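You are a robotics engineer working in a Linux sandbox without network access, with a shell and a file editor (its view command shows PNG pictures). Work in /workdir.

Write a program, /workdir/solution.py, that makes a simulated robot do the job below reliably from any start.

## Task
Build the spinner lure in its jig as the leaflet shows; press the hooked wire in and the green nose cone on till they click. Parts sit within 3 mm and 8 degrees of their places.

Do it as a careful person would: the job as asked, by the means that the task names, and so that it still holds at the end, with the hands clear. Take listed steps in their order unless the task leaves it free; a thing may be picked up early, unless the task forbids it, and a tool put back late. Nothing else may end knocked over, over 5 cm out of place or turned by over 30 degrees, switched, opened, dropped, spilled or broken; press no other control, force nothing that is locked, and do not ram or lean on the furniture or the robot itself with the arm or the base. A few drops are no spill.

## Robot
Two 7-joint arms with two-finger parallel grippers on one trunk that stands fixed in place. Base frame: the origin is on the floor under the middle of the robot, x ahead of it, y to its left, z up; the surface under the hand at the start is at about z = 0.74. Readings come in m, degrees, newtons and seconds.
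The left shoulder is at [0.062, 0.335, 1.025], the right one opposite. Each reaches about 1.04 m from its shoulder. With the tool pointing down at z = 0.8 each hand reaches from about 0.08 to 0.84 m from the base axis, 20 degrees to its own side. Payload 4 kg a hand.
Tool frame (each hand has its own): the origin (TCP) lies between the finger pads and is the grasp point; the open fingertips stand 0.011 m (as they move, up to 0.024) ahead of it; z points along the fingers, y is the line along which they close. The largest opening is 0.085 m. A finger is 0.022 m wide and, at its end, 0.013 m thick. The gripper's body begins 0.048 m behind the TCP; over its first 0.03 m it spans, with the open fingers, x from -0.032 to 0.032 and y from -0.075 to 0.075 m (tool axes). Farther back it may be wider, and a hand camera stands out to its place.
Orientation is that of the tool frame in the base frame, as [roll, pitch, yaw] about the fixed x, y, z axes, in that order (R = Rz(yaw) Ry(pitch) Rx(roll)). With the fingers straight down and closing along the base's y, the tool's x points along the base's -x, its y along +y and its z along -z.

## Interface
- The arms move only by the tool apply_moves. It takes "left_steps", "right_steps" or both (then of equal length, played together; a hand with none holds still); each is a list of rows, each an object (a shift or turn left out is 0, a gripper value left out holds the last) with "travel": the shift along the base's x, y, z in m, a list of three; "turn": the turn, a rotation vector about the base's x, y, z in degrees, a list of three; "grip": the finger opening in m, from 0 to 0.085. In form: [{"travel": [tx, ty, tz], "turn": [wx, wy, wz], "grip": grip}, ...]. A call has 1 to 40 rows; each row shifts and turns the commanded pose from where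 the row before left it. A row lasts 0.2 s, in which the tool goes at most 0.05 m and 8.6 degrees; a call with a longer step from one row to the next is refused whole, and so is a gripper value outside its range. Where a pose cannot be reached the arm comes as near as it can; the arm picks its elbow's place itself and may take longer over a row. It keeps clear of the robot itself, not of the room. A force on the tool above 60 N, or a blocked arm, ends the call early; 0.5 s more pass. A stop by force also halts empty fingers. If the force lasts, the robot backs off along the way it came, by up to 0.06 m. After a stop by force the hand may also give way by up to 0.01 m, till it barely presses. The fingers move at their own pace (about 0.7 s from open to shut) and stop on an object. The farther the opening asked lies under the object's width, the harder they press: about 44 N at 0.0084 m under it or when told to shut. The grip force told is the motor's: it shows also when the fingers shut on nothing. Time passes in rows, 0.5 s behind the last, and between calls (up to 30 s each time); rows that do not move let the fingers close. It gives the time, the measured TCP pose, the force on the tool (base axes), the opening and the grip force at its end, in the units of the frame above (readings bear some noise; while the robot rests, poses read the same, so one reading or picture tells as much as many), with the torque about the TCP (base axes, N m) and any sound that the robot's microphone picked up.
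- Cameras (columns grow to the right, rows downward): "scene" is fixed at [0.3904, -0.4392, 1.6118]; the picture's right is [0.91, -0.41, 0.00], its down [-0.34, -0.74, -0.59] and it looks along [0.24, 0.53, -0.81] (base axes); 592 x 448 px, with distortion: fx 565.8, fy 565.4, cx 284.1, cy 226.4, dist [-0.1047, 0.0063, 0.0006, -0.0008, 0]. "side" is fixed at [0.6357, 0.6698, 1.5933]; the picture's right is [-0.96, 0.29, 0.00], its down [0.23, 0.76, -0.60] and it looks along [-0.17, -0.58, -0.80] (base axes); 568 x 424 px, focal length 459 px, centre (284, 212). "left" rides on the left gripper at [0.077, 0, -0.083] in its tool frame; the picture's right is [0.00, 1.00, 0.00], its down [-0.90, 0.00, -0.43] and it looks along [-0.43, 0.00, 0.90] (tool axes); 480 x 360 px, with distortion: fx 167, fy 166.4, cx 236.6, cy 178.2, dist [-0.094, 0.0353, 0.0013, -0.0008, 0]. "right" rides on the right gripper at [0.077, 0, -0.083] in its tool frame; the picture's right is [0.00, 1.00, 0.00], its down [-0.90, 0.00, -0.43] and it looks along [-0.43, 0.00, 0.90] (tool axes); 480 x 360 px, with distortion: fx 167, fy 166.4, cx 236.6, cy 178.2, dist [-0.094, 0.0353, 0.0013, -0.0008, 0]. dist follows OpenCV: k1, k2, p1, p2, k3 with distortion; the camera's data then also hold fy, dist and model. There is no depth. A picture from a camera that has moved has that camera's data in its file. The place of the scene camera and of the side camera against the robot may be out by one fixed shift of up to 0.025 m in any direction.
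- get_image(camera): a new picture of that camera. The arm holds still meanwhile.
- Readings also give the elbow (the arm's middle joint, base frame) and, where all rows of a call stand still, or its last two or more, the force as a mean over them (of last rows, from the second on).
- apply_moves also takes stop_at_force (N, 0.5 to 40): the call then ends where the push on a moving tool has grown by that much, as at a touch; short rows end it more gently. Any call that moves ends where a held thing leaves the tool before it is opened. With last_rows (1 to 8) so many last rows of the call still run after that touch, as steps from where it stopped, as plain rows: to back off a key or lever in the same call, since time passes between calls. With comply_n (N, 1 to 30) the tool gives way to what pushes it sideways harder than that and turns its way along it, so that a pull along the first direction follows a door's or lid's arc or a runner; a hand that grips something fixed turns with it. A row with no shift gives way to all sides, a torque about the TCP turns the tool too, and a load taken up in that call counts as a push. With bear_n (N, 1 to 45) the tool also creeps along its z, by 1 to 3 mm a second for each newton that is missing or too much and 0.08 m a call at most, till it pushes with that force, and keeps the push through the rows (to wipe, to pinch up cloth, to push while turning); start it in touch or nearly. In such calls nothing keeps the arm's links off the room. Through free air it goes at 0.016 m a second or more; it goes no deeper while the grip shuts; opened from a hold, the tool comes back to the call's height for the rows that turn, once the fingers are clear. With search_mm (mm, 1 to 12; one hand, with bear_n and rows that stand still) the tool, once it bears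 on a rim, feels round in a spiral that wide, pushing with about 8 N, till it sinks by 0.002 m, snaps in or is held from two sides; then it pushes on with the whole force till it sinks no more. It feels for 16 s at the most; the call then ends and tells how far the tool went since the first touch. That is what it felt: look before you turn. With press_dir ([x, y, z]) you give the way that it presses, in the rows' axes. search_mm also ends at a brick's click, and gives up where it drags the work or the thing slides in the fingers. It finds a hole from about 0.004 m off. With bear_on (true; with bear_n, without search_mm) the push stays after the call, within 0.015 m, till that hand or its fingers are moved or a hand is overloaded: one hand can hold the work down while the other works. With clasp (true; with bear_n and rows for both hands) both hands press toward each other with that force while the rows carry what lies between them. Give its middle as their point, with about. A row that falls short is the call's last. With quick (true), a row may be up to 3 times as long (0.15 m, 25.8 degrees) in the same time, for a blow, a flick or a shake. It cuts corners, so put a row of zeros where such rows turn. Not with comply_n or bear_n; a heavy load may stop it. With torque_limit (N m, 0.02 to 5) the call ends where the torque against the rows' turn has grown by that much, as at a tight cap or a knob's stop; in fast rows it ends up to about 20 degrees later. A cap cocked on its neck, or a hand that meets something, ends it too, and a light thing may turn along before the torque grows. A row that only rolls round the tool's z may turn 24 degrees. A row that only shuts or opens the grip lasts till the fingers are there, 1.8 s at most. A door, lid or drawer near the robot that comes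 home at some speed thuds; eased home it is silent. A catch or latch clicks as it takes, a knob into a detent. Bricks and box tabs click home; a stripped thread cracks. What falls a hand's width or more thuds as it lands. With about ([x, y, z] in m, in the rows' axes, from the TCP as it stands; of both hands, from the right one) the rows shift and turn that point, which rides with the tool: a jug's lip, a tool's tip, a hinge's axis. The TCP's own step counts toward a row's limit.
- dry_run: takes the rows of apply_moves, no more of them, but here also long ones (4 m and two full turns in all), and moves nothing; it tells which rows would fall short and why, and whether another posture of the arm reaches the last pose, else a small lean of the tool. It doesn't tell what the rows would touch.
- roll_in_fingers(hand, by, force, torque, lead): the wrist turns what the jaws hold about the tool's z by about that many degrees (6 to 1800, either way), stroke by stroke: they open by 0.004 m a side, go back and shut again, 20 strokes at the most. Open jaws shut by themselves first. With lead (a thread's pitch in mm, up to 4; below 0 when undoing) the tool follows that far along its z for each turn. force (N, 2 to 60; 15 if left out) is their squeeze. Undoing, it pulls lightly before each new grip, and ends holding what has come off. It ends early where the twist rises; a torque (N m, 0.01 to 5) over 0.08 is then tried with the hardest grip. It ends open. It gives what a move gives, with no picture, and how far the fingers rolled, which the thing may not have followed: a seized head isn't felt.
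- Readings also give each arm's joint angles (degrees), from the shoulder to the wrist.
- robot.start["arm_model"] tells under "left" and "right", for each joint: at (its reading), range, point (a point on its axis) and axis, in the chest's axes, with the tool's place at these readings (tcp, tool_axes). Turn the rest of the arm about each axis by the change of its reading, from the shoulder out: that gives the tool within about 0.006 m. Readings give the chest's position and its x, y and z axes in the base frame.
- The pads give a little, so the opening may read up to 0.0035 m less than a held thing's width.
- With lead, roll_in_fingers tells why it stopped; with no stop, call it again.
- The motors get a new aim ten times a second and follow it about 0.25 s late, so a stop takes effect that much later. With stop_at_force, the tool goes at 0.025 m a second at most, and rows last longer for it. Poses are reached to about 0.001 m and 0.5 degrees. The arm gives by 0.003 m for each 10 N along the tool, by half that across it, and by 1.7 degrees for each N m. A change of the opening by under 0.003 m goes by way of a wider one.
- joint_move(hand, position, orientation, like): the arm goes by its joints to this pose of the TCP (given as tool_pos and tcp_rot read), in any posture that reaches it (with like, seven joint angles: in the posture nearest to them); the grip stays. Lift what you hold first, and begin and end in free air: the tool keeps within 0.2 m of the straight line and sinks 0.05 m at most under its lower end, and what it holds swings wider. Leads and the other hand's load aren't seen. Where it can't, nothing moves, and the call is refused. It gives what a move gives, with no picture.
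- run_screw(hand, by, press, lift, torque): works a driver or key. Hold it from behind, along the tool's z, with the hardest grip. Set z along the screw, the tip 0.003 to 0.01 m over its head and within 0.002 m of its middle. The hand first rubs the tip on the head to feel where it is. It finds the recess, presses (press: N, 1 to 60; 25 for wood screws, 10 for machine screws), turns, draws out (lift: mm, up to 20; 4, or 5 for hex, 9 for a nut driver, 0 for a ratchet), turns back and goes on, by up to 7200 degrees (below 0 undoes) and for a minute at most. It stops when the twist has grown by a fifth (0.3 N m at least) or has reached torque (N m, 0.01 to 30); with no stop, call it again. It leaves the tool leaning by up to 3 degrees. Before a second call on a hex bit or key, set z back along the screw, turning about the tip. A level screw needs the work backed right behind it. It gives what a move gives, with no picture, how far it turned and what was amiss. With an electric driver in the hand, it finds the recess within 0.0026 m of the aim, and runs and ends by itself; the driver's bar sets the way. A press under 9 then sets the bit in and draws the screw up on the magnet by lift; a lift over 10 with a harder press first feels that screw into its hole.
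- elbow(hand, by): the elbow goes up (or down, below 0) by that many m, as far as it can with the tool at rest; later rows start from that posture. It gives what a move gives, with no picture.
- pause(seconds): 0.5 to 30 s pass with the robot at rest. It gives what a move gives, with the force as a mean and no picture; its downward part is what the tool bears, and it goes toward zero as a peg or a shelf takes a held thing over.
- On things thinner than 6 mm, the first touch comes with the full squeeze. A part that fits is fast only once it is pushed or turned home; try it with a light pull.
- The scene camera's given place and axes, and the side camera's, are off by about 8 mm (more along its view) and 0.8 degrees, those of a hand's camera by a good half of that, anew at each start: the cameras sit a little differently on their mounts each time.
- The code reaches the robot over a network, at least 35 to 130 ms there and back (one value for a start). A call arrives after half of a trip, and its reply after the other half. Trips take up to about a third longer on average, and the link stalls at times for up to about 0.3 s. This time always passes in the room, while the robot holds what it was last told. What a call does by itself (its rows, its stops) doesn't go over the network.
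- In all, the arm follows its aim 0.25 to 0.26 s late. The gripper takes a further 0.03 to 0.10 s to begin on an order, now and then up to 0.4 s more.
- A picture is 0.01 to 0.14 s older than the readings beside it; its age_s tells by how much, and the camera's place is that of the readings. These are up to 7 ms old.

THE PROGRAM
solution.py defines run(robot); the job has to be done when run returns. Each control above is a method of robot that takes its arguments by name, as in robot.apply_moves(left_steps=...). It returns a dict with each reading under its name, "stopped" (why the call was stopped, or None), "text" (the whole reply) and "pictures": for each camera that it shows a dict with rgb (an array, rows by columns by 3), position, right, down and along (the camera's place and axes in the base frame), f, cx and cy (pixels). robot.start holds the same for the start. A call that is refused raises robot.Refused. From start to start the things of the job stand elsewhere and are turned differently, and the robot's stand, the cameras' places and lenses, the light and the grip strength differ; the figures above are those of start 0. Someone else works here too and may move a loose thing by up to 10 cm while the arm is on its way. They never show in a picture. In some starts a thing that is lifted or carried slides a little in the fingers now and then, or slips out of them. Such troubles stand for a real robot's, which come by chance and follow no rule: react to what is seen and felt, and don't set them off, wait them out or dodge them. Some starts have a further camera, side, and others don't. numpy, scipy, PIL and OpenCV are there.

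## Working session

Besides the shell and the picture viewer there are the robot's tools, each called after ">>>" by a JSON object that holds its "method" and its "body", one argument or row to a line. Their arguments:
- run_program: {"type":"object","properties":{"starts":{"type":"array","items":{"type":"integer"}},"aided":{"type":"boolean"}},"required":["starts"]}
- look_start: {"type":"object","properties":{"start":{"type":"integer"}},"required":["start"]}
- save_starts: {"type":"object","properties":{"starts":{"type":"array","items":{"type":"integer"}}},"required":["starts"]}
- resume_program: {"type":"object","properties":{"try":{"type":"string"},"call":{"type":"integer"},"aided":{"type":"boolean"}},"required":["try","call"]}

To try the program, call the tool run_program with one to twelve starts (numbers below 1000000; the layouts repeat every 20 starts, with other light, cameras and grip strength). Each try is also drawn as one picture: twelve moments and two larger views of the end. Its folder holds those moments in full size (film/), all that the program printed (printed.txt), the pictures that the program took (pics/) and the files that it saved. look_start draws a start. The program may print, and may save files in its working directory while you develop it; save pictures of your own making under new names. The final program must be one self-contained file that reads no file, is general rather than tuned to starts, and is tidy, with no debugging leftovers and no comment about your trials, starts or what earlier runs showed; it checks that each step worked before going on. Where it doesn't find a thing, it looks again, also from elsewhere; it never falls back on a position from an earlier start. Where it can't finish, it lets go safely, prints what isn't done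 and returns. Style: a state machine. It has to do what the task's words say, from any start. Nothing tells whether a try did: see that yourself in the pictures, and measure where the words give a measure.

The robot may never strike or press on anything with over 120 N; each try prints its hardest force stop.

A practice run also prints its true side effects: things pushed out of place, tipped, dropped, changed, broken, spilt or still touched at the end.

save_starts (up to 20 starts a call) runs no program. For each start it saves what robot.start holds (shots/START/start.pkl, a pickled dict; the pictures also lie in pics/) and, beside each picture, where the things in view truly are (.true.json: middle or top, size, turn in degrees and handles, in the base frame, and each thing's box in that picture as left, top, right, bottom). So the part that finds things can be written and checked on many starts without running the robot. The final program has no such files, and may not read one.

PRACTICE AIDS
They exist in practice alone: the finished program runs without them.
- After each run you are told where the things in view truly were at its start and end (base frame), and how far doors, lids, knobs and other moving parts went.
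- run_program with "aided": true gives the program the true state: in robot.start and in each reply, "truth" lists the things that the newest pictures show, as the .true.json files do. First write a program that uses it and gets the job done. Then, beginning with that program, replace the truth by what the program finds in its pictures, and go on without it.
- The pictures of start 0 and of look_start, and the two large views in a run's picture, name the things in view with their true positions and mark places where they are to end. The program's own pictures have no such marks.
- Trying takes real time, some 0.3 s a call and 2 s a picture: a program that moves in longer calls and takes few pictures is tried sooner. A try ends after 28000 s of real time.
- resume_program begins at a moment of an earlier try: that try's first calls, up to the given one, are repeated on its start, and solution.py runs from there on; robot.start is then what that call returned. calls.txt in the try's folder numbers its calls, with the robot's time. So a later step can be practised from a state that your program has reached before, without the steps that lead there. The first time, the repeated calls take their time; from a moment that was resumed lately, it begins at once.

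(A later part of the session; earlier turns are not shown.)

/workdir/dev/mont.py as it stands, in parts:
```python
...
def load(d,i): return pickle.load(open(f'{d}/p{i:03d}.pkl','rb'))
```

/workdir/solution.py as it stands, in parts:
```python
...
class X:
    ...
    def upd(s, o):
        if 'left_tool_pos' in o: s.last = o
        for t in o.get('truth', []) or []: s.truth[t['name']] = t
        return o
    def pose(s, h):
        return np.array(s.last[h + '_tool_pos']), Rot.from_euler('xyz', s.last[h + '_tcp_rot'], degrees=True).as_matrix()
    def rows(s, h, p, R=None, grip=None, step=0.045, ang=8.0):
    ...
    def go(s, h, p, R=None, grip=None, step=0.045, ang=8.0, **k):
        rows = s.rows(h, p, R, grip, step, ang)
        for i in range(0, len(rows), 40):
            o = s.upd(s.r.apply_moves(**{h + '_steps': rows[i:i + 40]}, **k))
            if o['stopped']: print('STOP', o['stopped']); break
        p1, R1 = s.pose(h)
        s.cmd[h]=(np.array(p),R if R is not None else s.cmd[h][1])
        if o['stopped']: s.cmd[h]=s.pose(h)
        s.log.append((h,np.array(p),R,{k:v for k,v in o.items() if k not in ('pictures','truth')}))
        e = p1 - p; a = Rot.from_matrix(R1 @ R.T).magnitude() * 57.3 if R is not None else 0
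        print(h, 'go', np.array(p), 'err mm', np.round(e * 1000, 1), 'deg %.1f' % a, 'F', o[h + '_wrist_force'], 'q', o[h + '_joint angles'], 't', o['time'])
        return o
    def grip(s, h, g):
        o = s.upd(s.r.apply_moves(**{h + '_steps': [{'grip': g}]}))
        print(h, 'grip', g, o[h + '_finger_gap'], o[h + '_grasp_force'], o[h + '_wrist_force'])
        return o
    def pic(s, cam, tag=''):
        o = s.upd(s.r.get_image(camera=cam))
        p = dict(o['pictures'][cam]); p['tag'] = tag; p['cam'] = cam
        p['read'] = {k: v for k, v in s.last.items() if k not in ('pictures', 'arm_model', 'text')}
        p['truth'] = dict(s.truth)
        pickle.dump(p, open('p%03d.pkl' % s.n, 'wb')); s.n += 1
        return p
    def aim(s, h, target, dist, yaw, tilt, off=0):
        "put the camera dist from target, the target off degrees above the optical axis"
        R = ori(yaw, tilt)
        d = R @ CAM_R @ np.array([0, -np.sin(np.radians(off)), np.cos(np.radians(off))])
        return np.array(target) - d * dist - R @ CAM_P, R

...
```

View /workdir/v/a.png

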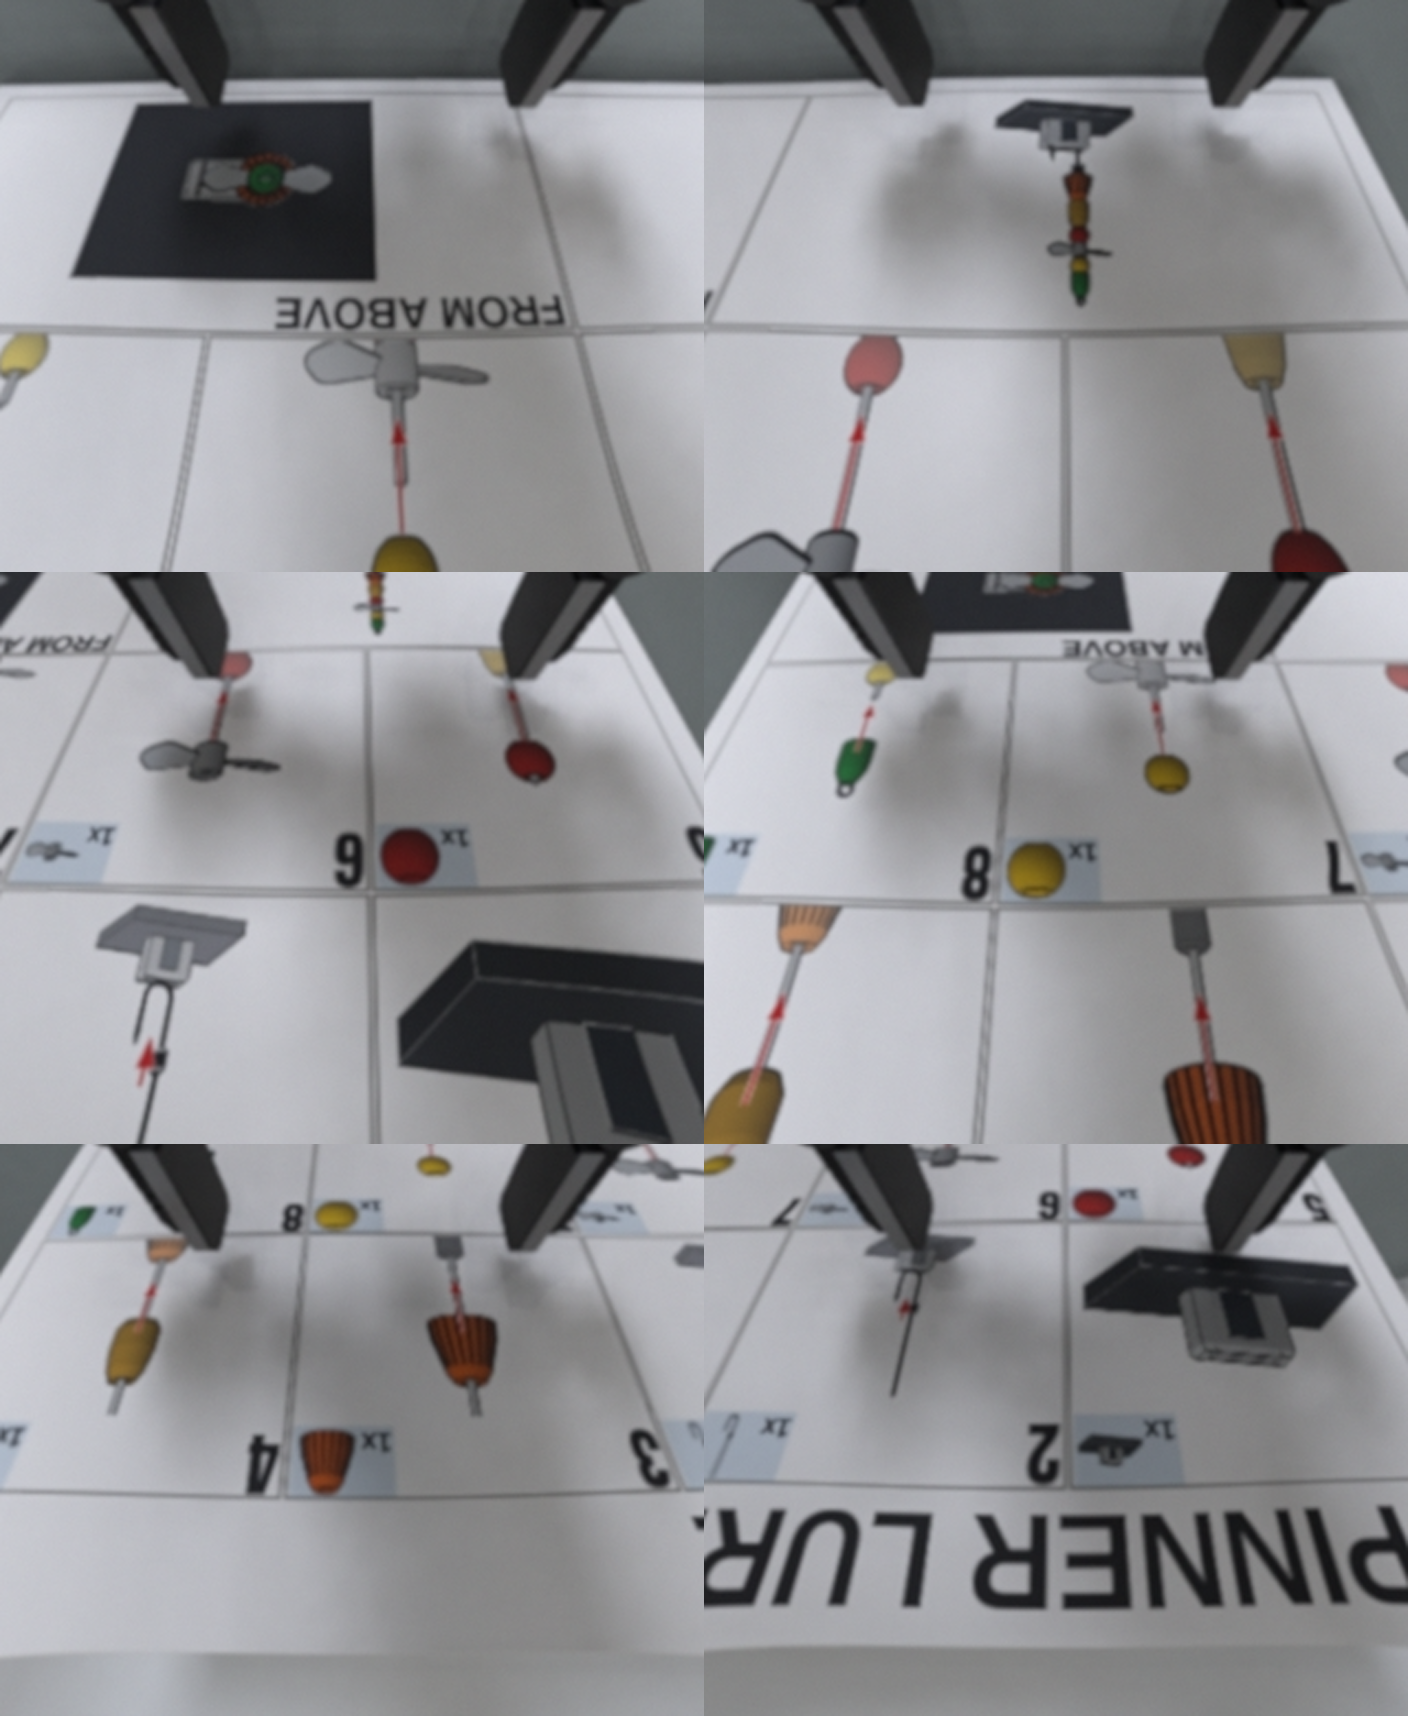

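View /workdir/v/b.png

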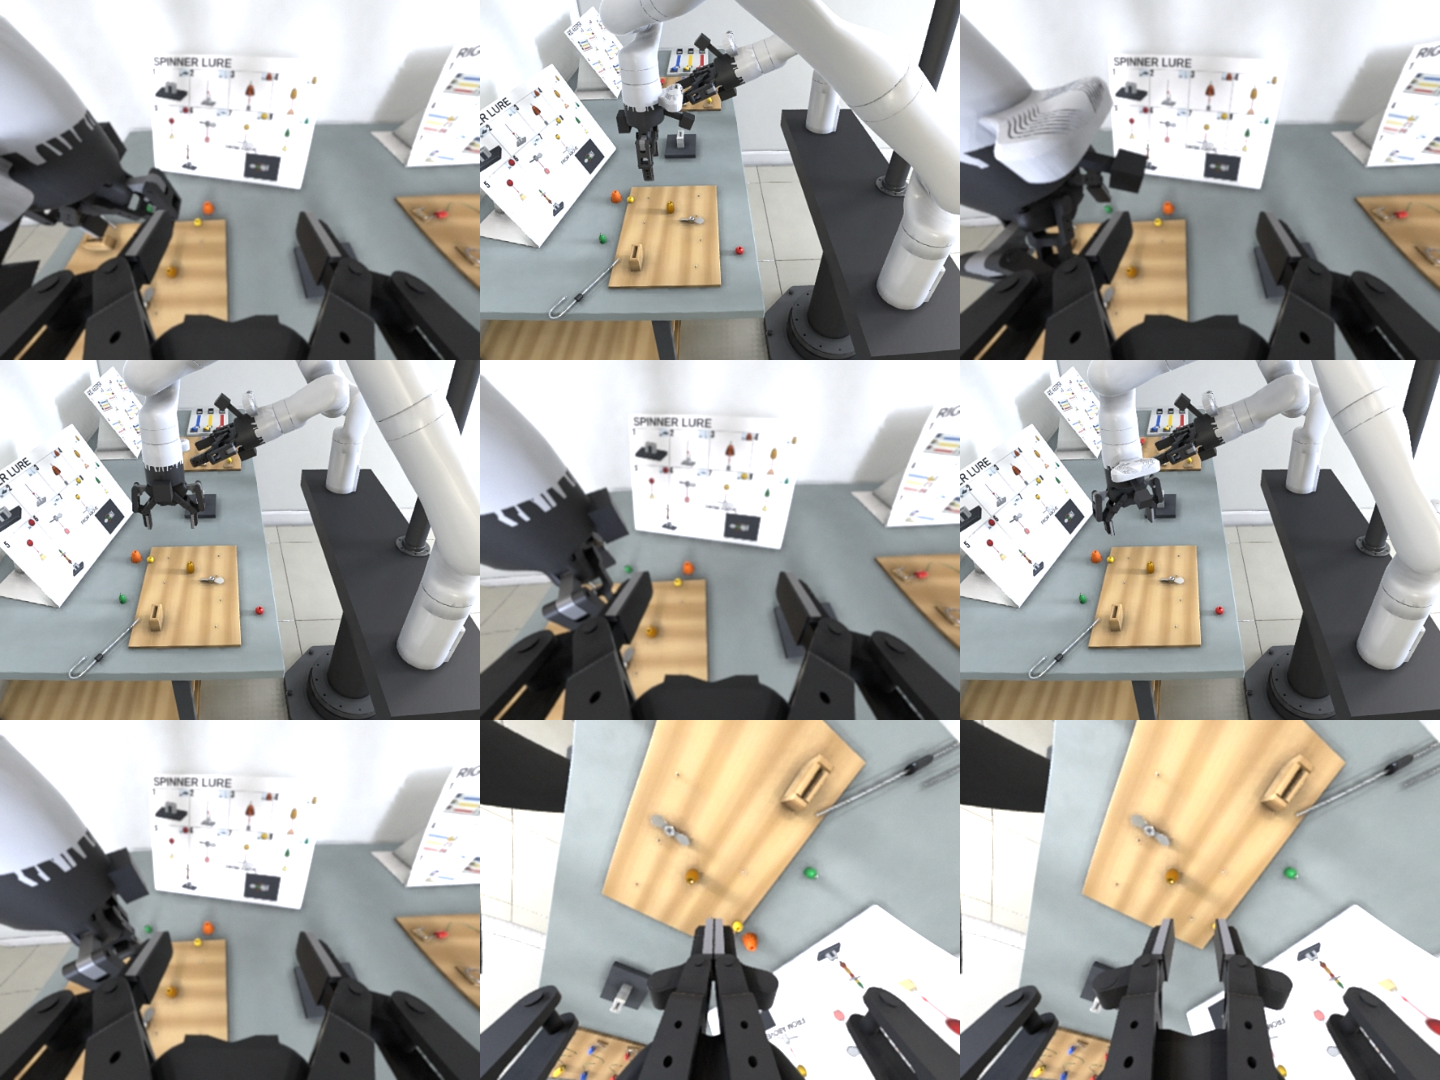

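```bash
cd /workdir/dev
cat > a_base.py <<'E'
import numpy as np
import cv2
from scipy import ndimage
from scipy.optimize import least_squares
from scipy.spatial.transform import Rotation

MM = 0.001
EX, EY, UP = np.eye(3)


class Trouble(Exception):
    """A step did not work; the state machine decides how to go on."""


# ------------------------------------------------------------------ geometry

def unit(v):
    v = np.asarray(v, float)
    return v / np.maximum(np.linalg.norm(v, axis=-1, keepdims=True), 1e-12)


def norm(v):
    return np.linalg.norm(v, axis=-1)


def turn(axis, degrees):
    return Rotation.from_rotvec(unit(axis) * np.radians(degrees)).as_matrix()


def rotvec(v):
    return cv2.Rodrigues(np.asarray(v, float))[0]


def turn_between(start, end):
    """The rotation vector, in degrees, that takes one orientation to another."""
    return Rotation.from_matrix(end @ start.T).as_rotvec(degrees=True)


def angle(a, b):
    return np.degrees(np.arccos(np.clip(np.sum(unit(a) * unit(b), -1), -1, 1)))


def swing(a, b):
    """The smallest rotation that takes direction a to direction b."""
    axis = np.cross(a, b)
    return turn(axis if norm(axis) > 1e-9 else across(a), angle(a, b))


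def across(v):
    return unit(np.cross(v, EX if abs(unit(v)[0]) < 0.8 else EY))


def level(heading):
    return np.array([np.cos(np.radians(heading)), np.sin(np.radians(heading)), 0.0])


def heading_of(v):
    return np.degrees(np.arctan2(v[1], v[0]))


def frame(z, x):
    """Axes with this z, and with x as near as may be to the one given."""
    z = unit(z)
    y = unit(np.cross(z, x))
    return np.column_stack([np.cross(y, z), y, z])


def leaning(heading, tilt):
    """Tool axes with the fingers leaning toward a heading and the camera on that side."""
    return turn(UP, heading) @ turn(EY, -tilt) @ np.diag([1.0, -1.0, -1.0])


class Pose:
    def __init__(self, p, R=None):
        self.p = np.array(p, float)
        self.R = np.eye(3) if R is None else np.array(R, float)

    def __matmul__(self, other):
        return Pose(self.out(other.p), self.R @ other.R)

    def inv(self):
        return Pose(-self.p @ self.R, self.R.T)

    def out(self, points):
        return np.asarray(points) @ self.R.T + self.p

    def into(self, points):
        return (np.asarray(points) - self.p) @ self.R

    def moved(self, shift):
        return Pose(self.p + shift, self.R)

    def nudged(self, step):
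        """Shifted and turned about its own origin, both along the outer axes."""
        return Pose(self.p + step[:3], rotvec(step[3:6]) @ self.R)

    @property
    def x(self):
        return self.R[:, 0]

    @property
    def y(self):
        return self.R[:, 1]

    @property
    def z(self):
        return self.R[:, 2]


E
cat > b_motion.py <<'E'
# ---------------------------------------------------------------- kinematics

LENS = Pose([0.077, 0, -0.083], frame([-0.43, 0, 0.903], EY))
HAND_BALLS = np.array(
    [[0, y, -0.05, 0.027] for y in (-0.05, 0.05)]
    + [[0, y, -0.072, 0.036] for y in (-0.02, 0.02)]
    + [[0, 0, z, 0.047] for z in (-0.11, -0.15, -0.19, -0.23, -0.27)]
    + [[0.079, 0, -0.092, 0.024], [0.055, 0, -0.115, 0.018], [-0.058, 0, -0.10, 0.025]]
    + [[0.058, y, -0.165, 0.028] for y in (-0.028, 0.028)])


def tip_reach(gap):
    """How far the fingertips stand ahead of the TCP at an opening."""
    return np.interp(gap, [0, 0.02, 0.04, 0.06, 0.085], [0.024, 0.0235, 0.022, 0.0185, 0.011])


def hand_balls(gap):
    """Balls (x, y, z, radius) in the tool frame that cover the hand."""
    fingers = [[0, side * (gap / 2 + out), tip_reach(gap) - back, radius]
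               for side in (-1, 1)
               for back, out, radius in ((0.009, 0.005, 0.012), (0.027, 0.006, 0.013), (0.048, 0.012, 0.02))]
    return np.vstack([fingers, HAND_BALLS])


def spin(axis, angles):
    """Rotations by many angles (radians) about one axis."""
    k = np.cross(np.eye(3), axis)
    angles = np.asarray(angles)[..., None, None]
    return np.eye(3) + np.sin(angles) * k + (1 - np.cos(angles)) * (k @ k)


def zyz(R, sign):
    return (np.arctan2(sign * R[..., 1, 2], sign * R[..., 0, 2]),
            sign * np.arccos(np.clip(R[..., 2, 2], -1, 1)),
            np.arctan2(sign * R[..., 2, 1], -sign * R[..., 2, 0]))


class Kinematics:
    """One arm: where its links are at given joint angles, and which angles reach a pose."""

    def __init__(self, model, chest):
        self.at = np.array(model["at"])
        self.low, self.high = np.array(model["range"]).T
        self.points = chest.out(model["point"])
        self.axes = unit(np.array(model["axis"]) @ chest.R.T)
        x, _, z = np.array(model["tool_axes"])
        self.tool = chest @ Pose(model["tcp"], frame(z, x))
        points, axes, tcp, R = (a[0] for a in self.forward(np.zeros(7)))
        self.signs = np.sign([a[2] if i % 2 == 0 else a[1] for i, a in enumerate(axes)])
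        self.shoulder = np.array([*points[0, :2], points[1, 2]])
        self.upper, self.fore, self.hand = np.diff([*points[[1, 3, 5], 2], tcp[2]])
        self.upright = R

    def forward(self, q):
        q = np.atleast_2d(q)
        R, p = np.tile(np.eye(3), (len(q), 1, 1)), np.zeros((len(q), 3))
        points, axes = [], []
        for point, axis, change in zip(self.points, self.axes, np.radians(q - self.at).T):
            points.append(R @ point + p)
            axes.append(R @ axis)
            R = R @ spin(axis, change)
            p = points[-1] - R @ point
        return np.stack(points, 1), np.stack(axes, 1), R @ self.tool.p + p, R @ self.tool.R

    def pose(self, q):
        _, _, p, R = self.forward(q)
        return Pose(p[0], R[0])

    def balls(self, q, carried):
        """Balls that cover the arm and what it carries, for each row of joint angles."""
        points, _, p, R = self.forward(q)
        links = [points[:, a] + t * (points[:, a + 2] - points[:, a])
                 for a in (1, 3) for t in (0.2, 0.4, 0.6, 0.8, 1.0)]
        centres = np.concatenate([p[:, None] + carried[:, :3] @ R.transpose(0, 2, 1), np.stack(links, 1)], 1)
        return centres, np.r_[carried[:, 3], np.full(len(links), 0.06)]

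    def postures(self, pose):
        """Joint angles that about reach a pose, with a cost for each, the easiest first."""
        reach = pose.p - self.hand * pose.z - self.shoulder
        length = norm(reach)
        bend = (length ** 2 - self.upper ** 2 - self.fore ** 2) / (2 * self.upper * self.fore)
        if not -0.75 < bend < 0.92:
            return np.zeros((0, 7)), np.zeros(0)
        bend = np.arccos(bend)
        swivel = np.arange(-80.0, 81.0, 8.0)
        along = (self.upper ** 2 - self.fore ** 2 + length ** 2) / (2 * length)
        raised = spin(unit(reach), np.radians(swivel)) @ frame(reach, UP)[:, 0]
        elbow = along * unit(reach) + np.sqrt(self.upper ** 2 - along ** 2) * raised
        hinge = unit(np.cross(elbow, reach))
        upper = np.stack([np.cross(hinge, unit(elbow)), hinge, unit(elbow)], -1)
        wrist = (upper @ spin(EY, bend)).transpose(0, 2, 1) @ pose.R @ self.upright.T
        q = np.vstack([np.stack([*zyz(upper, 1), np.full(len(swivel), bend), *zyz(wrist, sign)], -1)
                       for sign in (1, -1)])
        q = np.degrees(q) * self.signs
        margin = np.minimum(q - self.low, self.high - q)
        outward = -20 * np.sign(self.shoulder[1])
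        cost = (np.sum(np.clip(1 - margin / 35, 0, None) ** 2, 1) * 3
                + 3 * np.clip(1 - np.abs(q[:, 5]) / 35, 0, None) ** 2
                + 2 * np.clip(1 - np.abs(q[:, 1]) / 20, 0, None) ** 2
                + ((np.tile(swivel, 2) - outward) / 60) ** 2)
        order = [i for i in np.argsort(cost) if margin[i].min() > 7]
        return q[order], cost[order]

    def refined(self, q, pose):
        """The joint angles near q that reach the pose exactly, or None."""
        q = np.array(q, float)
        for _ in range(12):
            points, axes, p, R = (a[0] for a in self.forward(q))
            error = np.r_[pose.p - p, 0.3 * np.radians(turn_between(R, pose.R))]
            if norm(error) < 0.3 * MM:
                return q if np.all((q > self.low + 3) & (q < self.high - 3)) else None
            J = np.vstack([np.cross(axes, p - points).T, 0.3 * axes.T])
            q += np.degrees(J.T @ np.linalg.solve(J @ J.T + 1e-4 * np.eye(6), error))
        return None


# ------------------------------------------------------------------ obstacles

class Room:
    """What the arms have to keep clear of: the table, and boxes that stand on it."""

    def __init__(self, table_z):
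        self.table_z = table_z
        self.boxes = {}

    def put(self, name, pose, size):
        self.boxes[name] = (pose, np.asarray(size) / 2)

    def distance(self, points, skip=()):
        least = points[..., 2] - self.table_z
        for name, (pose, half) in self.boxes.items():
            if name not in skip:
                over = np.abs(pose.into(points)) - half
                least = np.minimum(least, norm(np.maximum(over, 0)) + np.minimum(over.max(-1), 0))
        return least


# --------------------------------------------------------------------- motion

class Arm:
    """One arm with its gripper: planned moves, straight moves and the latest readings."""

    def __init__(self, robot, side, room):
        start = robot.start
        self.robot, self.side, self.room, self.other = robot, side, room, None
        chest = Pose(start["chest position"], np.array(start["chest axes"]).T)
        self.kin = Kinematics(start["arm_model"][side], chest)
        self.load = np.zeros((0, 4))
        self.lens = LENS
        self.read(start)
        self.aim = self.pose

    def read(self, reply):
        side = self.side
        self.reply = reply
        self.pose = Pose(reply[side + "_tool_pos"],
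                         Rotation.from_euler("xyz", reply[side + "_tcp_rot"], degrees=True).as_matrix())
        self.q = np.array(reply[side + "_joint angles"])
        self.gap = reply[side + "_finger_gap"]
        self.force = np.array(reply[side + "_wrist_force"])
        return reply

    def balls(self, q, gap=None):
        return self.kin.balls(q, np.vstack([hand_balls(self.gap if gap is None else gap), self.load]))

    def clearance(self, q):
        """The room left round the arm at each row of joint angles."""
        centres, radii = self.balls(q)
        others, other_radii = self.other.balls(self.other.q)
        to_arm = (norm(centres[:, :, None] - others[0]) - other_radii).min(-1) - 0.01
        to_post = norm(centres[..., :2] - [-0.02, 0]) - 0.06
        return (np.minimum(self.room.distance(centres), np.minimum(to_arm, to_post)) - radii).min(-1)

    def posture(self, pose, margin=0.008, near=None):
        """The easiest free posture for a pose, and its cost; (None, inf) where there is none."""
        options, costs = self.kin.postures(pose)
        if near is not None and len(options):
            costs = costs + norm(options - near) / 120
        for i in np.argsort(costs)[:12]:
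            q = self.kin.refined(options[i], pose)
            if q is not None and self.clearance(q)[0] > margin:
                return q, costs[i]
        return None, np.inf

    def way_is_free(self, start, end):
        steps = np.linspace(0, 1, 3 + int(np.abs(end - start).max() / 2))
        q = start + steps[:, None] * (end - start)
        free = self.clearance(q)
        tcp = self.kin.forward(q)[2]
        needed = np.minimum(free[0] + 0.1 * norm(tcp - tcp[0]), free[-1] + 0.1 * norm(tcp - tcp[-1])) - 0.003
        return bool(np.all(free > np.minimum(needed, 0.025)))

    def route(self, goal):
        """Joint angles to pass through on a free way to the goal."""
        if self.way_is_free(self.q, goal):
            return [goal]

        def raised(q, rise):
            pose = self.kin.pose(q)
            inward = unit((self.kin.shoulder - pose.p) * [1, 1, 0])
            return self.kin.refined(q, pose.moved(rise * (UP + 0.4 * inward)))

        for rise in (0.04, 0.08, 0.14, 0.22):
            first, last = raised(self.q, rise), raised(goal, rise)
            for stops in ([raised((self.q + goal) / 2, rise)], [first], [last], [first, last]):
                if all(q is not None for q in stops) and self.route_is_free([*stops, goal]):
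                    return [*stops, goal]
        random = np.random.default_rng(0)
        ends = [raised(q, 0.08) for q in (self.q, goal)]
        first, last = ([] if q is None else [q] for q in ends)
        for _ in range(150):
            via = self.q + random.uniform(0.2, 0.8) * (goal - self.q) + random.normal(0, 25, 7)
            via = np.clip(via, self.kin.low + 15, self.kin.high - 15)
            if self.clearance(via)[0] > 0.03 and self.route_is_free([*first, via, *last, goal]):
                return [*first, via, *last, goal]
        raise Trouble(f"the {self.side} arm has no free way")

    def route_is_free(self, stops):
        return all(self.way_is_free(a, b) for a, b in zip([self.q, *stops], stops))

    def go(self, pose, q=None):
        """Go to a pose by the joints, along a way that is free."""
        if q is None:
            q, _ = self.posture(pose, near=self.q)
        if q is None:
            raise Trouble(f"the {self.side} arm does not reach {np.round(pose.p, 3)}")
        stops = self.route(q)
        for stop in stops:
            self.joint_leg(stop, pose if stop is stops[-1] else self.kin.pose(stop))

    def joint_leg(self, q, pose, depth=0):
        """One joint move, halved where the tool would stray far from a straight line."""
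        tcp = self.kin.forward(self.q + np.linspace(0, 1, 9)[:, None] * (q - self.q))[2]
        strays = norm(tcp - np.linspace(tcp[0], tcp[-1], 9)).max() > 0.15
        sinks = tcp[:, 2].min() < min(tcp[0, 2], tcp[-1, 2]) - 0.035
        if depth >= 3 or not (strays or sinks):
            try:
                reply = self.read(self.robot.joint_move(
                    hand=self.side, position=pose.p.tolist(), like=q.tolist(),
                    orientation=Rotation.from_matrix(pose.R).as_euler("xyz", degrees=True).tolist()))
                self.aim = self.pose if reply["stopped"] else pose
                if norm(self.pose.p - pose.p) > 0.01:
                    raise Trouble(f"the {self.side} arm was stopped: {reply['stopped']}")
                return
            except self.robot.Refused as refusal:
                if depth >= 3:
                    raise Trouble(f"the {self.side} arm's move was refused: {refusal}")
        middle = (self.q + q) / 2
        self.joint_leg(middle, self.kin.pose(middle), depth + 1)
        self.joint_leg(q, pose, depth + 1)

    def rows(self, rows, **options):
        return self.read(self.robot.apply_moves(**{self.side + "_steps": rows}, **options))

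    def line(self, pose, step=0.03, **options):
        """Go straight to a pose. Tells whether the move was stopped on the way."""
        shift, rotation = pose.p - self.aim.p, turn_between(self.aim.R, pose.R)
        count = int(min(40, max(1, np.ceil(norm(shift) / step), np.ceil(norm(rotation) / 6))))
        reply = self.rows([{"travel": (shift / count).tolist(), "turn": (rotation / count).tolist()}] * count,
                          **options)
        arrived = not reply["stopped"] and norm(self.pose.p - pose.p) < 0.012
        self.aim = pose if arrived else self.pose
        return not arrived

    def grip(self, opening):
        self.rows([{"grip": float(np.clip(opening, 0, 0.085))}])

    def look(self):
        return View(self.robot.get_image(camera=self.side)["pictures"][self.side], self)


E
cat > c_view.py <<'E'
# -------------------------------------------------------------------- cameras

class View:
    """A picture with its camera's model. A hand's camera sits where its arm's lens says."""

    def __init__(self, picture, arm=None):
        self.rgb = picture["rgb"].astype(np.float32)
        self.focal = np.array([picture["f"], picture.get("fy", picture["f"])])
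        self.centre = np.array([picture["cx"], picture["cy"]])
        self.dist = np.array(picture.get("dist", np.zeros(5)), float)
        self.given = Pose(picture["position"], frame(picture["along"], picture["right"]))
        self.arm = arm
        if arm is not None:
            self.tool, self.gap = arm.pose, arm.gap

    @property
    def camera(self):
        return self.given if self.arm is None else self.tool @ self.arm.lens

    def distorted(self, xy):
        k1, k2, p1, p2, k3 = self.dist
        x, y = xy[..., 0], xy[..., 1]
        r = x * x + y * y
        gain = 1 + r * (k1 + r * (k2 + r * k3))
        return np.stack([x * gain + 2 * p1 * x * y + p2 * (r + 2 * x * x),
                         y * gain + p1 * (r + 2 * y * y) + 2 * p2 * x * y], -1)

    def project(self, points, camera=None):
        local = (camera or self.camera).into(points)
        xy = local[..., :2] / np.maximum(local[..., 2:], 1e-4)
        return self.distorted(np.clip(xy, -2.2, 2.2)) * self.focal + self.centre

    def rays(self, pixels):
        target = (np.asarray(pixels, float) - self.centre) / self.focal
        xy = target.copy()
        for _ in range(12):
            xy += 0.8 * (target - self.distorted(xy))
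        return unit(np.concatenate([xy, np.ones_like(xy[..., :1])], -1) @ self.camera.R.T)

    def on_plane(self, pixels, z):
        rays, origin = self.rays(pixels), self.camera.p
        return origin + rays * (z - origin[2]) / np.minimum(rays[..., 2:], -1e-6)


E
cat > xdev.py <<'E'
import pickle, time as _time
np.set_printoptions(precision=4, suppress=True, linewidth=200)
class Spy:
    "records calls, pictures and truth"
    def __init__(s, robot, verbose=False):
        s._r = robot; s.start = robot.start; s.Refused = robot.Refused; s.truth = {}; s.n = 0; s.verbose = verbose; s.tag=''
        s._t(robot.start); s.last = robot.start; s.wall={}
    def _t(s, o):
        for t in o.get('truth', []) or []: s.truth[t['name']] = t
    def __getattr__(s, name):
        f = getattr(s._r, name)
        def g(**k):
            t0=_time.time(); o = f(**k); s._t(o); w=s.wall.setdefault(name,[0,0]); w[0]+=1; w[1]+=_time.time()-t0
            if 'left_tool_pos' in o: s.last = o
            if name == 'get_image':
                p = dict(o['pictures'][k['camera']]); p['cam'] = k['camera']; p['tag'] = s.tag
                p['read'] = {a: v for a, v in s.last.items() if a not in ('pictures', 'arm_model', 'text', 'truth')}
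                p['truth'] = dict(s.truth)
                pickle.dump(p, open('p%03d.pkl' % s.n, 'wb')); s.n += 1
            return o
        return g
def setup(robot):
    spy = Spy(robot); room = Room(0.74)
    L, R = Arm(spy, 'left', room), Arm(spy, 'right', room); L.other, R.other = R, L
    return spy, room, L, R
def truth_room(spy, room):
    T = spy.truth
    if 'lure leaflet' in T:
        t = T['lure leaflet']; f = level(t['yaw'] + 90); b = np.array([*t['centre'][:2], 0.74]) - f * 0.0965
        Rl = turn(UP, t['yaw'] + 90) @ turn(EY, 28)
        room.put('leaflet', Pose(b + Rl @ [0.1, 0, 0.15], Rl), [0.2, 0.44, 0.32])
    for n in ('lure jig', 'lure parts board'):
        t = T[n]; room.put(n, Pose(t['centre'], turn(UP, t['yaw'])), t['size'])
def eye_pose(target, dist, heading, tilt, off=0):
    R = leaning(heading, tilt)
    d = R @ LENS.R @ np.array([0, -np.sin(np.radians(off)), np.cos(np.radians(off))])
    return Pose(np.array(target) - d * dist - R @ LENS.p, R)
E
cat > e3.py <<'E'
def run(robot):
    spy, room, L, R = setup(robot); truth_room(spy, room)
    J = np.array(spy.truth['lure jig']['centre']); J[2]=0.76
    def park(a): a.go(Pose([0.33, 0.45 if a is L else -0.55, 1.0], leaning(0,10)))
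    park(L)
    for a in (R,L):
        spy.tag='jig'
        for hd,tilt,off,dist in [(0,25,15,.19),(60,25,15,.19),(120,20,15,.19),(-60,25,15,.19),(-120,20,15,.19),(-90,50,10,.19),(90,50,10,.19),(0,55,10,.19),(0,0,10,.19),(180,0,10,.19),(-40,40,25,.16),(-40,40,0,.2),(180,-25,10,.2)]:
            try:
                P=eye_pose(J,dist,hd,tilt,off); q,c=a.posture(P,near=a.q)
                if q is None: print('no',a.side,hd,tilt); continue
                a.go(P,q); a.look(); print(a.side,hd,tilt,'cost %.1f'%c,np.round(q),np.round(a.q-q),np.round((a.pose.p-P.p)*1000,1),a.reply['time'])
            except Trouble as e: print(e)
        if a is R:
            a.go(eye_pose(J,.17,0,25,15)); spy.tag='wander'; a.look()
            for d in [(1,0,0)]*3+[(0,1,0)]*3+[(0,0,-3)]*2:
                a.line(a.aim.moved(np.array(d)*MM)); a.look()
        park(a)
    print(spy.wall)
E
cat a_base.py b_motion.py c_view.py xdev.py e3.py > ../solution.py; python3 - <<'E'
import pickle,time
exec(open('/workdir/solution.py').read())
class Rb: start=pickle.load(open('/workdir/shots/10/start.pkl','rb')); Refused=Exception
spy,room,L,R=setup(Rb)
for a in (L,R):
    print(a.kin.signs,a.kin.shoulder,a.kin.upper,a.kin.fore,a.kin.hand, a.kin.pose(a.q).p-a.pose.p)
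    t=time.time(); print(a.posture(a.pose,near=a.q),a.q,time.time()-t, a.clearance(a.q))
    for hd in range(-180,180,30):
        print(hd,a.posture(Pose([0.51,-0.315,0.9],leaning(hd,37)),margin=-1))
E
```

```text
[-1.  1.  1.  1.  1.  1.  1.] [0.0599 0.3303 1.0249] 0.4207579351824402 0.3143230286567835 0.3094999706152639 [0.0006 0.0005 0.0004]
(array([-14.1421,  16.8783, -49.2871,  85.7347,  12.8096,  83.242 , 144.5952]), np.float64(0.29225888211323914)) [ -7.6  14.8 -39.2  85.8   9.4  82.7 148.1] 0.004635334014892578 [0.1591]
-180 (None, inf)
-150 (None, inf)
-120 (None, inf)
-90 (array([ 34.912 ,  59.1698, -27.9377,  54.0738,  -2.7325,  42.4869,  47.3788]), np.float64(0.0044444444444444444))
-60 (array([ 36.2304,  56.3437, -38.9547,  66.5827,  50.5916,  33.0142, -25.5296]), np.float64(0.04863343746907157))
-30 (array([ 50.275 ,  56.568 , -28.7494,  60.4026,  62.0281,  47.6515, -66.9981]), np.float64(0.0044444444444444444))
0 (array([ 62.0432,  68.4959, -25.5785,  30.9493,  60.7261,  75.576 , -81.951 ]), np.float64(0.07474398831506332))
30 (None, inf)
60 (None, inf)
90 (None, inf)
120 (None, inf)
150 (None, inf)
[ 1.  1. -1.  1. -1.  1. -1.] [ 0.0601 -0.3297  1.0249] 0.4207534821726968 0.3142556068912521 0.30960001477180055 [-0.0001  0.0008 -0.0001]
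(array([  3.4423,  35.8493, -38.4947,  73.4931,  21.8982,  77.9379, 138.9127]), np.float64(0.07987238755522554)) [  6.6  34.4 -32.1  73.6  17.9  76.9 141.9] 0.003417491912841797 [0.1591]
-180 (array([ -15.4164,   62.484 ,  -45.6529,   55.9291, -153.0777, -109.5553,  -23.01  ]), np.float64(2.437268099520837))
-150 (array([  22.6566,   54.6554,   29.105 ,   62.7633,   -4.7659,   99.4099, -147.2545]), np.float64(1.413905143988062))
-120 (array([  23.574 ,   46.5188,   10.8076,   76.0673,   17.7997,   85.2637, -140.0909]), np.float64(0.24431245337295562))
-90 (array([   8.8424,   40.7078,  -24.4033,   93.3277, -131.9999,  -78.2864,   36.3142]), np.float64(0.0044444444444444444))
-60 (array([   4.9897,   32.5905,  -29.7721,  112.0138,   63.8969,   62.0885, -134.8913]), np.float64(0.02400867331330967))
-30 (array([  -8.479 ,   25.8574,  -37.3994,  127.8742,   86.5716,   43.9878, -126.9518]), np.float64(0.8763869042638937))
0 (array([ -45.1243,   33.5368,  -66.0628,  134.8156,  109.5083,   36.0007, -106.4822]), np.float64(1.7322941609293299))
30 (array([  1.3638,  20.4169,  21.1397, 131.0724, -87.967 ,  33.251 , 125.8132]), np.float64(1.2451405591437918))
60 (array([-44.4984,  31.6335, -30.5748, 114.3388, -37.1893,  35.8156, 108.99  ]), np.float64(0.06745069585453273))
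90 (array([-36.8154,  39.6983, -24.9267,  95.6769, -22.9668,  60.2843, 119.3898]), np.float64(0.0044444444444444444))
120 (array([-26.6853,  47.6773, -21.4453,  77.3305, -12.5949,  81.5338, 133.0078]), np.float64(0.0044444444444444444))
150 (array([-19.9862,  55.7193, -28.9894,  62.5396,   3.8422,  97.7658, 145.1492]), np.float64(0.6766515002587892))
```

>>> {"method": "run_program", "body": {
  "starts": [10,17],
  "aided": true
}}

```text
start 10: the program crashed; ended at 77 s after 32 calls; force stops 0; side effects: none; picture: runs/005_start10/film.png
truly, at the start (base frame, m): lure skirt middle [0.663, 0.026, 0.753], turned -14.0 degrees; brass lure body middle [0.521, 0.086, 0.763], turned -129.0 degrees; red bead middle [0.368, 0.216, 0.747], turned 113.0 degrees; lure propeller middle [0.47, 0.125, 0.756], turned -8.0 degrees; yellow bead middle [0.623, 0.046, 0.755], turned -93.0 degrees; hooked wire middle [0.676, 0.301, 0.746], turned -34.0 degrees; nose cone middle [0.667, 0.174, 0.754], turned -54.0 degrees; lure jig middle [0.51, -0.215, 0.766], turned -90.0 degrees; lure parts board middle [0.52, 0.145, 0.761], turned -90.0 degrees; lure leaflet middle [0.851, -0.034, 0.873], turned -104.0 degrees
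truly, at the end (base frame, m): lure skirt middle [0.663, 0.026, 0.753], turned -14.0 degrees; brass lure body middle [0.521, 0.086, 0.763], turned -129.0 degrees; red bead middle [0.368, 0.216, 0.747], turned 113.0 degrees; lure propeller middle [0.47, 0.125, 0.756], turned -8.0 degrees; yellow bead middle [0.623, 0.046, 0.755], turned -93.0 degrees; hooked wire middle [0.676, 0.301, 0.746], turned -34.0 degrees; nose cone middle [0.667, 0.174, 0.754], turned -54.0 degrees; lure jig middle [0.51, -0.215, 0.766], turned -90.0 degrees; yellow beaded hook middle [0.427, -0.508, 0.756], turned -82.0 degrees; blue beaded hook middle [0.512, -0.525, 0.756], turned -96.0 degrees; red beaded hook middle [0.609, -0.512, 0.756], turned -76.0 degrees; lure parts board middle [0.52, 0.145, 0.761], turned -90.0 degrees; lure leaflet middle [0.851, -0.034, 0.873], turned -104.0 degrees; yellow rig braid middle [0.441, -0.613, 0.75]; rig parts board middle [0.52, -0.625, 0.747], turned -90.0 degrees; blue rig braid middle [0.521, -0.628, 0.75]
no right 0 25
right 60 25 cost 1.5 [-12.  29.   0. 123. -52.  30. 118.] [-2.  0. -3. -0.  2. -1. -2.] [0.3 0.1 0.1] 12.2
right 120 20 cost 0.6 [-11.  45. -11.  83. -10.  64. 128.] [-0.  0. -0. -0.  0.  0. -0.] [ 0.1 -0.2  0.1] 15.2
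right -60 25 cost 1.7 [  25.   40.  -25.  103. -131.  -59.   42.] [-0.  0. -1. -0.  0. -0. -0.] [-0.3  0.5  0.4] 23.1
right -120 20 cost 0.6 [  10.   58.  -38.   66. -141.  -87.   11.] [ 0. -0.  0.  0. -0.  0.  0.] [-0.2  0.2  0.4] 25.6
right -90 50 cost 0.8 [  41.   67.   -9.   61. -141.  -95.   30.] [-1.  0. -2. -0.  1. -1. -1.] [ 0.   0.4 -0.3] 28.5
right 90 50 cost 1.9 [-38.  56. -19.  95. -34.  58. 139.] [-1.  0. -2. -0.  1. -0. -1.] [ 0.3  0.7 -0.4] 43.8
no right 0 55
right 0 0 cost 1.4 [ -17.   41.  -51.  102. -142.  -55.  130.] [-1.  1. -3.  0.  2. -1. -2.] [-0.6  0.2 -0.4] 52.2
right 180 0 cost 1.5 [ -14.   45.  -47.   92. -143.  -59.  -44.] [ 1. -0.  1. -0. -1.  0.  1.] [ 0.1 -0.2 -0.1] 61.7
right -40 40 cost 1.0 [ 34.  52. -31. 119. -99. -65.  12.] [ 1. -1.  2. -0. -1.  1.  0.] [0.  0.3 0.3] 67.1
right -40 40 cost 0.4 [  29.   40.  -26.  119. -105.  -59.   29.] [ 1. -0.  1. -0. -0.  1.  0.] [ 0.1  0.3 -0. ] 68.7
right 180 -25 cost 1.9 [ -16.   31.  -50.  126. -101.  -34.  -95.] [ 2. -1.  3. -0. -1.  2.  1.] [ 0.1 -0.1  0.4] 76.5
Traceback (most recent call last):
  File "solution.py", line 476, in run
    a.go(eye_pose(J,.17,0,25,15)); spy.tag='wander'; a.look()
    ~~~~^^^^^^^^^^^^^^^^^^^^^^^^^
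  File "solution.py", line 335, in go
    raise Trouble(f"the {self.side} arm does not reach {np.round(pose.p, 3)}")
<run_path>.Trouble: the right arm does not reach [ 0.433 -0.215  0.817]

start 17: the program crashed; ended at 81 s after 32 calls; force stops 0; side effects: none; picture: runs/005_start17/film.png
truly, at the start (base frame, m): lure skirt middle [0.661, 0.038, 0.762], turned -82.0 degrees; brass lure body middle [0.409, -0.104, 0.754], turned 129.0 degrees; red bead middle [0.481, -0.026, 0.756], turned -138.0 degrees; lure propeller middle [0.362, 0.057, 0.747], turned 163.0 degrees; yellow bead middle [0.595, 0.251, 0.746], turned -179.0 degrees; hooked wire middle [0.464, 0.042, 0.75], turned -59.0 degrees; nose cone middle [0.652, 0.092, 0.763], turned -112.0 degrees; lure jig middle [0.51, -0.315, 0.766], turned -90.0 degrees; lure parts board middle [0.552, 0.057, 0.761], turned -84.0 degrees; lure leaflet middle [0.848, -0.067, 0.873], turned -80.0 degrees
truly, at the end (base frame, m): lure skirt middle [0.661, 0.038, 0.762], turned -82.0 degrees; brass lure body middle [0.409, -0.104, 0.754], turned 129.0 degrees; red bead middle [0.481, -0.026, 0.756], turned -138.0 degrees; lure propeller middle [0.362, 0.057, 0.747], turned 163.0 degrees; yellow bead middle [0.595, 0.251, 0.746], turned -179.0 degrees; hooked wire middle [0.464, 0.042, 0.75], turned -59.0 degrees; nose cone middle [0.652, 0.092, 0.763], turned -112.0 degrees; lure jig middle [0.51, -0.315, 0.766], turned -90.0 degrees; yellow beaded hook middle [0.427, -0.608, 0.756], turned -82.0 degrees; blue beaded hook middle [0.512, -0.626, 0.756], turned -96.0 degrees; red beaded hook middle [0.609, -0.612, 0.756], turned -76.0 degrees; lure parts board middle [0.552, 0.057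, 0.761], turned -84.0 degrees; yellow rig braid middle [0.44, -0.713, 0.75]; rig parts board middle [0.52, -0.725, 0.747], turned -90.0 degrees; blue rig braid middle [0.52, -0.728, 0.75]; lure leaflet middle [0.848, -0.067, 0.873], turned -80.0 degrees
no right 0 25
right 60 25 cost 1.0 [-47.  35. -28. 116. -18.  30.  99.] [-1.  0. -1.  0.  1. -0. -1.] [-0.6  0.3 -0.2] 11.8
right 120 20 cost 0.6 [-31.  51. -31.  79.   9.  68. 123.] [-0.  0. -0. -0.  0.  0. -0.] [-0.8  0.1 -0.3] 14.7
right -60 25 cost 1.8 [  11.   36.  -28.  114. -124.  -52.   43.] [-1.  0. -1.  0.  1. -0. -1.] [-0.6 -0.2  0.1] 23.2
right -120 20 cost 0.5 [   2.   51.  -31.   77. -144.  -78.   20.] [-0.  0. -1. -0.  0. -0.  0.] [ 0.1 -0.3  0.3] 25.8
right -90 50 cost 0.4 [  28.   61.  -18.   79. -130.  -88.   24.] [-0.  0. -0.  0.  0.  0.  0.] [ 0.1 -0.4 -0.4] 28.8
right 90 50 cost 1.9 [-46.  60. -19.  84. -27.  70. 138.] [-0.  0. -0. -0.  0. -0. -0.] [ 0.1  0.3 -0.3] 43.7
no right 0 55
right 0 0 cost 1.4 [ -9.  30. -15. 106.  11.  45. -12.] [ 1. -0.  1.  0. -1. -0.  1.] [-0.3  0.1  0.4] 53.5
right 180 0 cost 1.5 [-31.  48. -57.  95.  45.  63. 141.] [-0.  0. -0. -0.  0.  0. -0.] [ 0.5  0.2 -0.4] 62.1
right -40 40 cost 3.4 [ 28.  48. -22. 134. -85. -56.   3.] [ 1. -1.  2. -0. -0.  1.  0.] [0.3 0.  0.4] 72.8
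right -40 40 cost 1.4 [ 14.  36. -28. 131. -91. -54.  24.] [-1.  0. -1.  0.  0. -1.  0.] [-0.3 -0.2 -0. ] 74.8
right 180 -25 cost 2.2 [-42.  35. -63. 130. -95. -34. -83.] [ 2. -2.  4.  0. -1.  4.  1.] [ 0.4  0.  -0.3] 81.1
Traceback (most recent call last):
  File "solution.py", line 476, in run
    a.go(eye_pose(J,.17,0,25,15)); spy.tag='wander'; a.look()
    ~~~~^^^^^^^^^^^^^^^^^^^^^^^^^
  File "solution.py", line 335, in go
    raise Trouble(f"the {self.side} arm does not reach {np.round(pose.p, 3)}")
<run_path>.Trouble: the right arm does not reach [ 0.433 -0.315  0.817]
```

```bash
cd /workdir/runs; ls; cat 005*/printed.txt | cut -c1-200
```

```text
002_start10
003_start10
004_start10
005_start10
005_start17
no right 0 25
right 60 25 cost 1.5 [-12.  29.   0. 123. -52.  30. 118.] [-2.  0. -3. -0.  2. -1. -2.] [0.3 0.1 0.1] 12.2
right 120 20 cost 0.6 [-11.  45. -11.  83. -10.  64. 128.] [-0.  0. -0. -0.  0.  0. -0.] [ 0.1 -0.2  0.1] 15.2
right -60 25 cost 1.7 [  25.   40.  -25.  103. -131.  -59.   42.] [-0.  0. -1. -0.  0. -0. -0.] [-0.3  0.5  0.4] 23.1
right -120 20 cost 0.6 [  10.   58.  -38.   66. -141.  -87.   11.] [ 0. -0.  0.  0. -0.  0.  0.] [-0.2  0.2  0.4] 25.6
right -90 50 cost 0.8 [  41.   67.   -9.   61. -141.  -95.   30.] [-1.  0. -2. -0.  1. -1. -1.] [ 0.   0.4 -0.3] 28.5
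right 90 50 cost 1.9 [-38.  56. -19.  95. -34.  58. 139.] [-1.  0. -2. -0.  1. -0. -1.] [ 0.3  0.7 -0.4] 43.8
no right 0 55
right 0 0 cost 1.4 [ -17.   41.  -51.  102. -142.  -55.  130.] [-1.  1. -3.  0.  2. -1. -2.] [-0.6  0.2 -0.4] 52.2
right 180 0 cost 1.5 [ -14.   45.  -47.   92. -143.  -59.  -44.] [ 1. -0.  1. -0. -1.  0.  1.] [ 0.1 -0.2 -0.1] 61.7
right -40 40 cost 1.0 [ 34.  52. -31. 119. -99. -65.  12.] [ 1. -1.  2. -0. -1.  1.  0.] [0.  0.3 0.3] 67.1
right -40 40 cost 0.4 [  29.   40.  -26.  119. -105.  -59.   29.] [ 1. -0.  1. -0. -0.  1.  0.] [ 0.1  0.3 -0. ] 68.7
right 180 -25 cost 1.9 [ -16.   31.  -50.  126. -101.  -34.  -95.] [ 2. -1.  3. -0. -1.  2.  1.] [ 0.1 -0.1  0.4] 76.5
Traceback (most recent call last):
  File "solution.py", line 476, in run
    a.go(eye_pose(J,.17,0,25,15)); spy.tag='wander'; a.look()
    ~~~~^^^^^^^^^^^^^^^^^^^^^^^^^
  File "solution.py", line 335, in go
    raise Trouble(f"the {self.side} arm does not reach {np.round(pose.p, 3)}")
<run_path>.Trouble: the right arm does not reach [ 0.433 -0.215  0.817]
no right 0 25
right 60 25 cost 1.0 [-47.  35. -28. 116. -18.  30.  99.] [-1.  0. -1.  0.  1. -0. -1.] [-0.6  0.3 -0.2] 11.8
right 120 20 cost 0.6 [-31.  51. -31.  79.   9.  68. 123.] [-0.  0. -0. -0.  0.  0. -0.] [-0.8  0.1 -0.3] 14.7
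right -60 25 cost 1.8 [  11.   36.  -28.  114. -124.  -52.   43.] [-1.  0. -1.  0.  1. -0. -1.] [-0.6 -0.2  0.1] 23.2
right -120 20 cost 0.5 [   2.   51.  -31.   77. -144.  -78.   20.] [-0.  0. -1. -0.  0. -0.  0.] [ 0.1 -0.3  0.3] 25.8
right -90 50 cost 0.4 [  28.   61.  -18.   79. -130.  -88.   24.] [-0.  0. -0.  0.  0.  0.  0.] [ 0.1 -0.4 -0.4] 28.8
right 90 50 cost 1.9 [-46.  60. -19.  84. -27.  70. 138.] [-0.  0. -0. -0.  0. -0. -0.] [ 0.1  0.3 -0.3] 43.7
no right 0 55
right 0 0 cost 1.4 [ -9.  30. -15. 106.  11.  45. -12.] [ 1. -0.  1.  0. -1. -0.  1.] [-0.3  0.1  0.4] 53.5
right 180 0 cost 1.5 [-31.  48. -57.  95.  45.  63. 141.] [-0.  0. -0. -0.  0.  0. -0.] [ 0.5  0.2 -0.4] 62.1
right -40 40 cost 3.4 [ 28.  48. -22. 134. -85. -56.   3.] [ 1. -1.  2. -0. -0.  1.  0.] [0.3 0.  0.4] 72.8
right -40 40 cost 1.4 [ 14.  36. -28. 131. -91. -54.  24.] [-1.  0. -1.  0.  0. -1.  0.] [-0.3 -0.2 -0. ] 74.8
right 180 -25 cost 2.2 [-42.  35. -63. 130. -95. -34. -83.] [ 2. -2.  4.  0. -1.  4.  1.] [ 0.4  0.  -0.3] 81.1
Traceback (most recent call last):
  File "solution.py", line 476, in run
    a.go(eye_pose(J,.17,0,25,15)); spy.tag='wander'; a.look()
    ~~~~^^^^^^^^^^^^^^^^^^^^^^^^^
  File "solution.py", line 335, in go
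    raise Trouble(f"the {self.side} arm does not reach {np.round(pose.p, 3)}")
<run_path>.Trouble: the right arm does not reach [ 0.433 -0.315  0.817]
```

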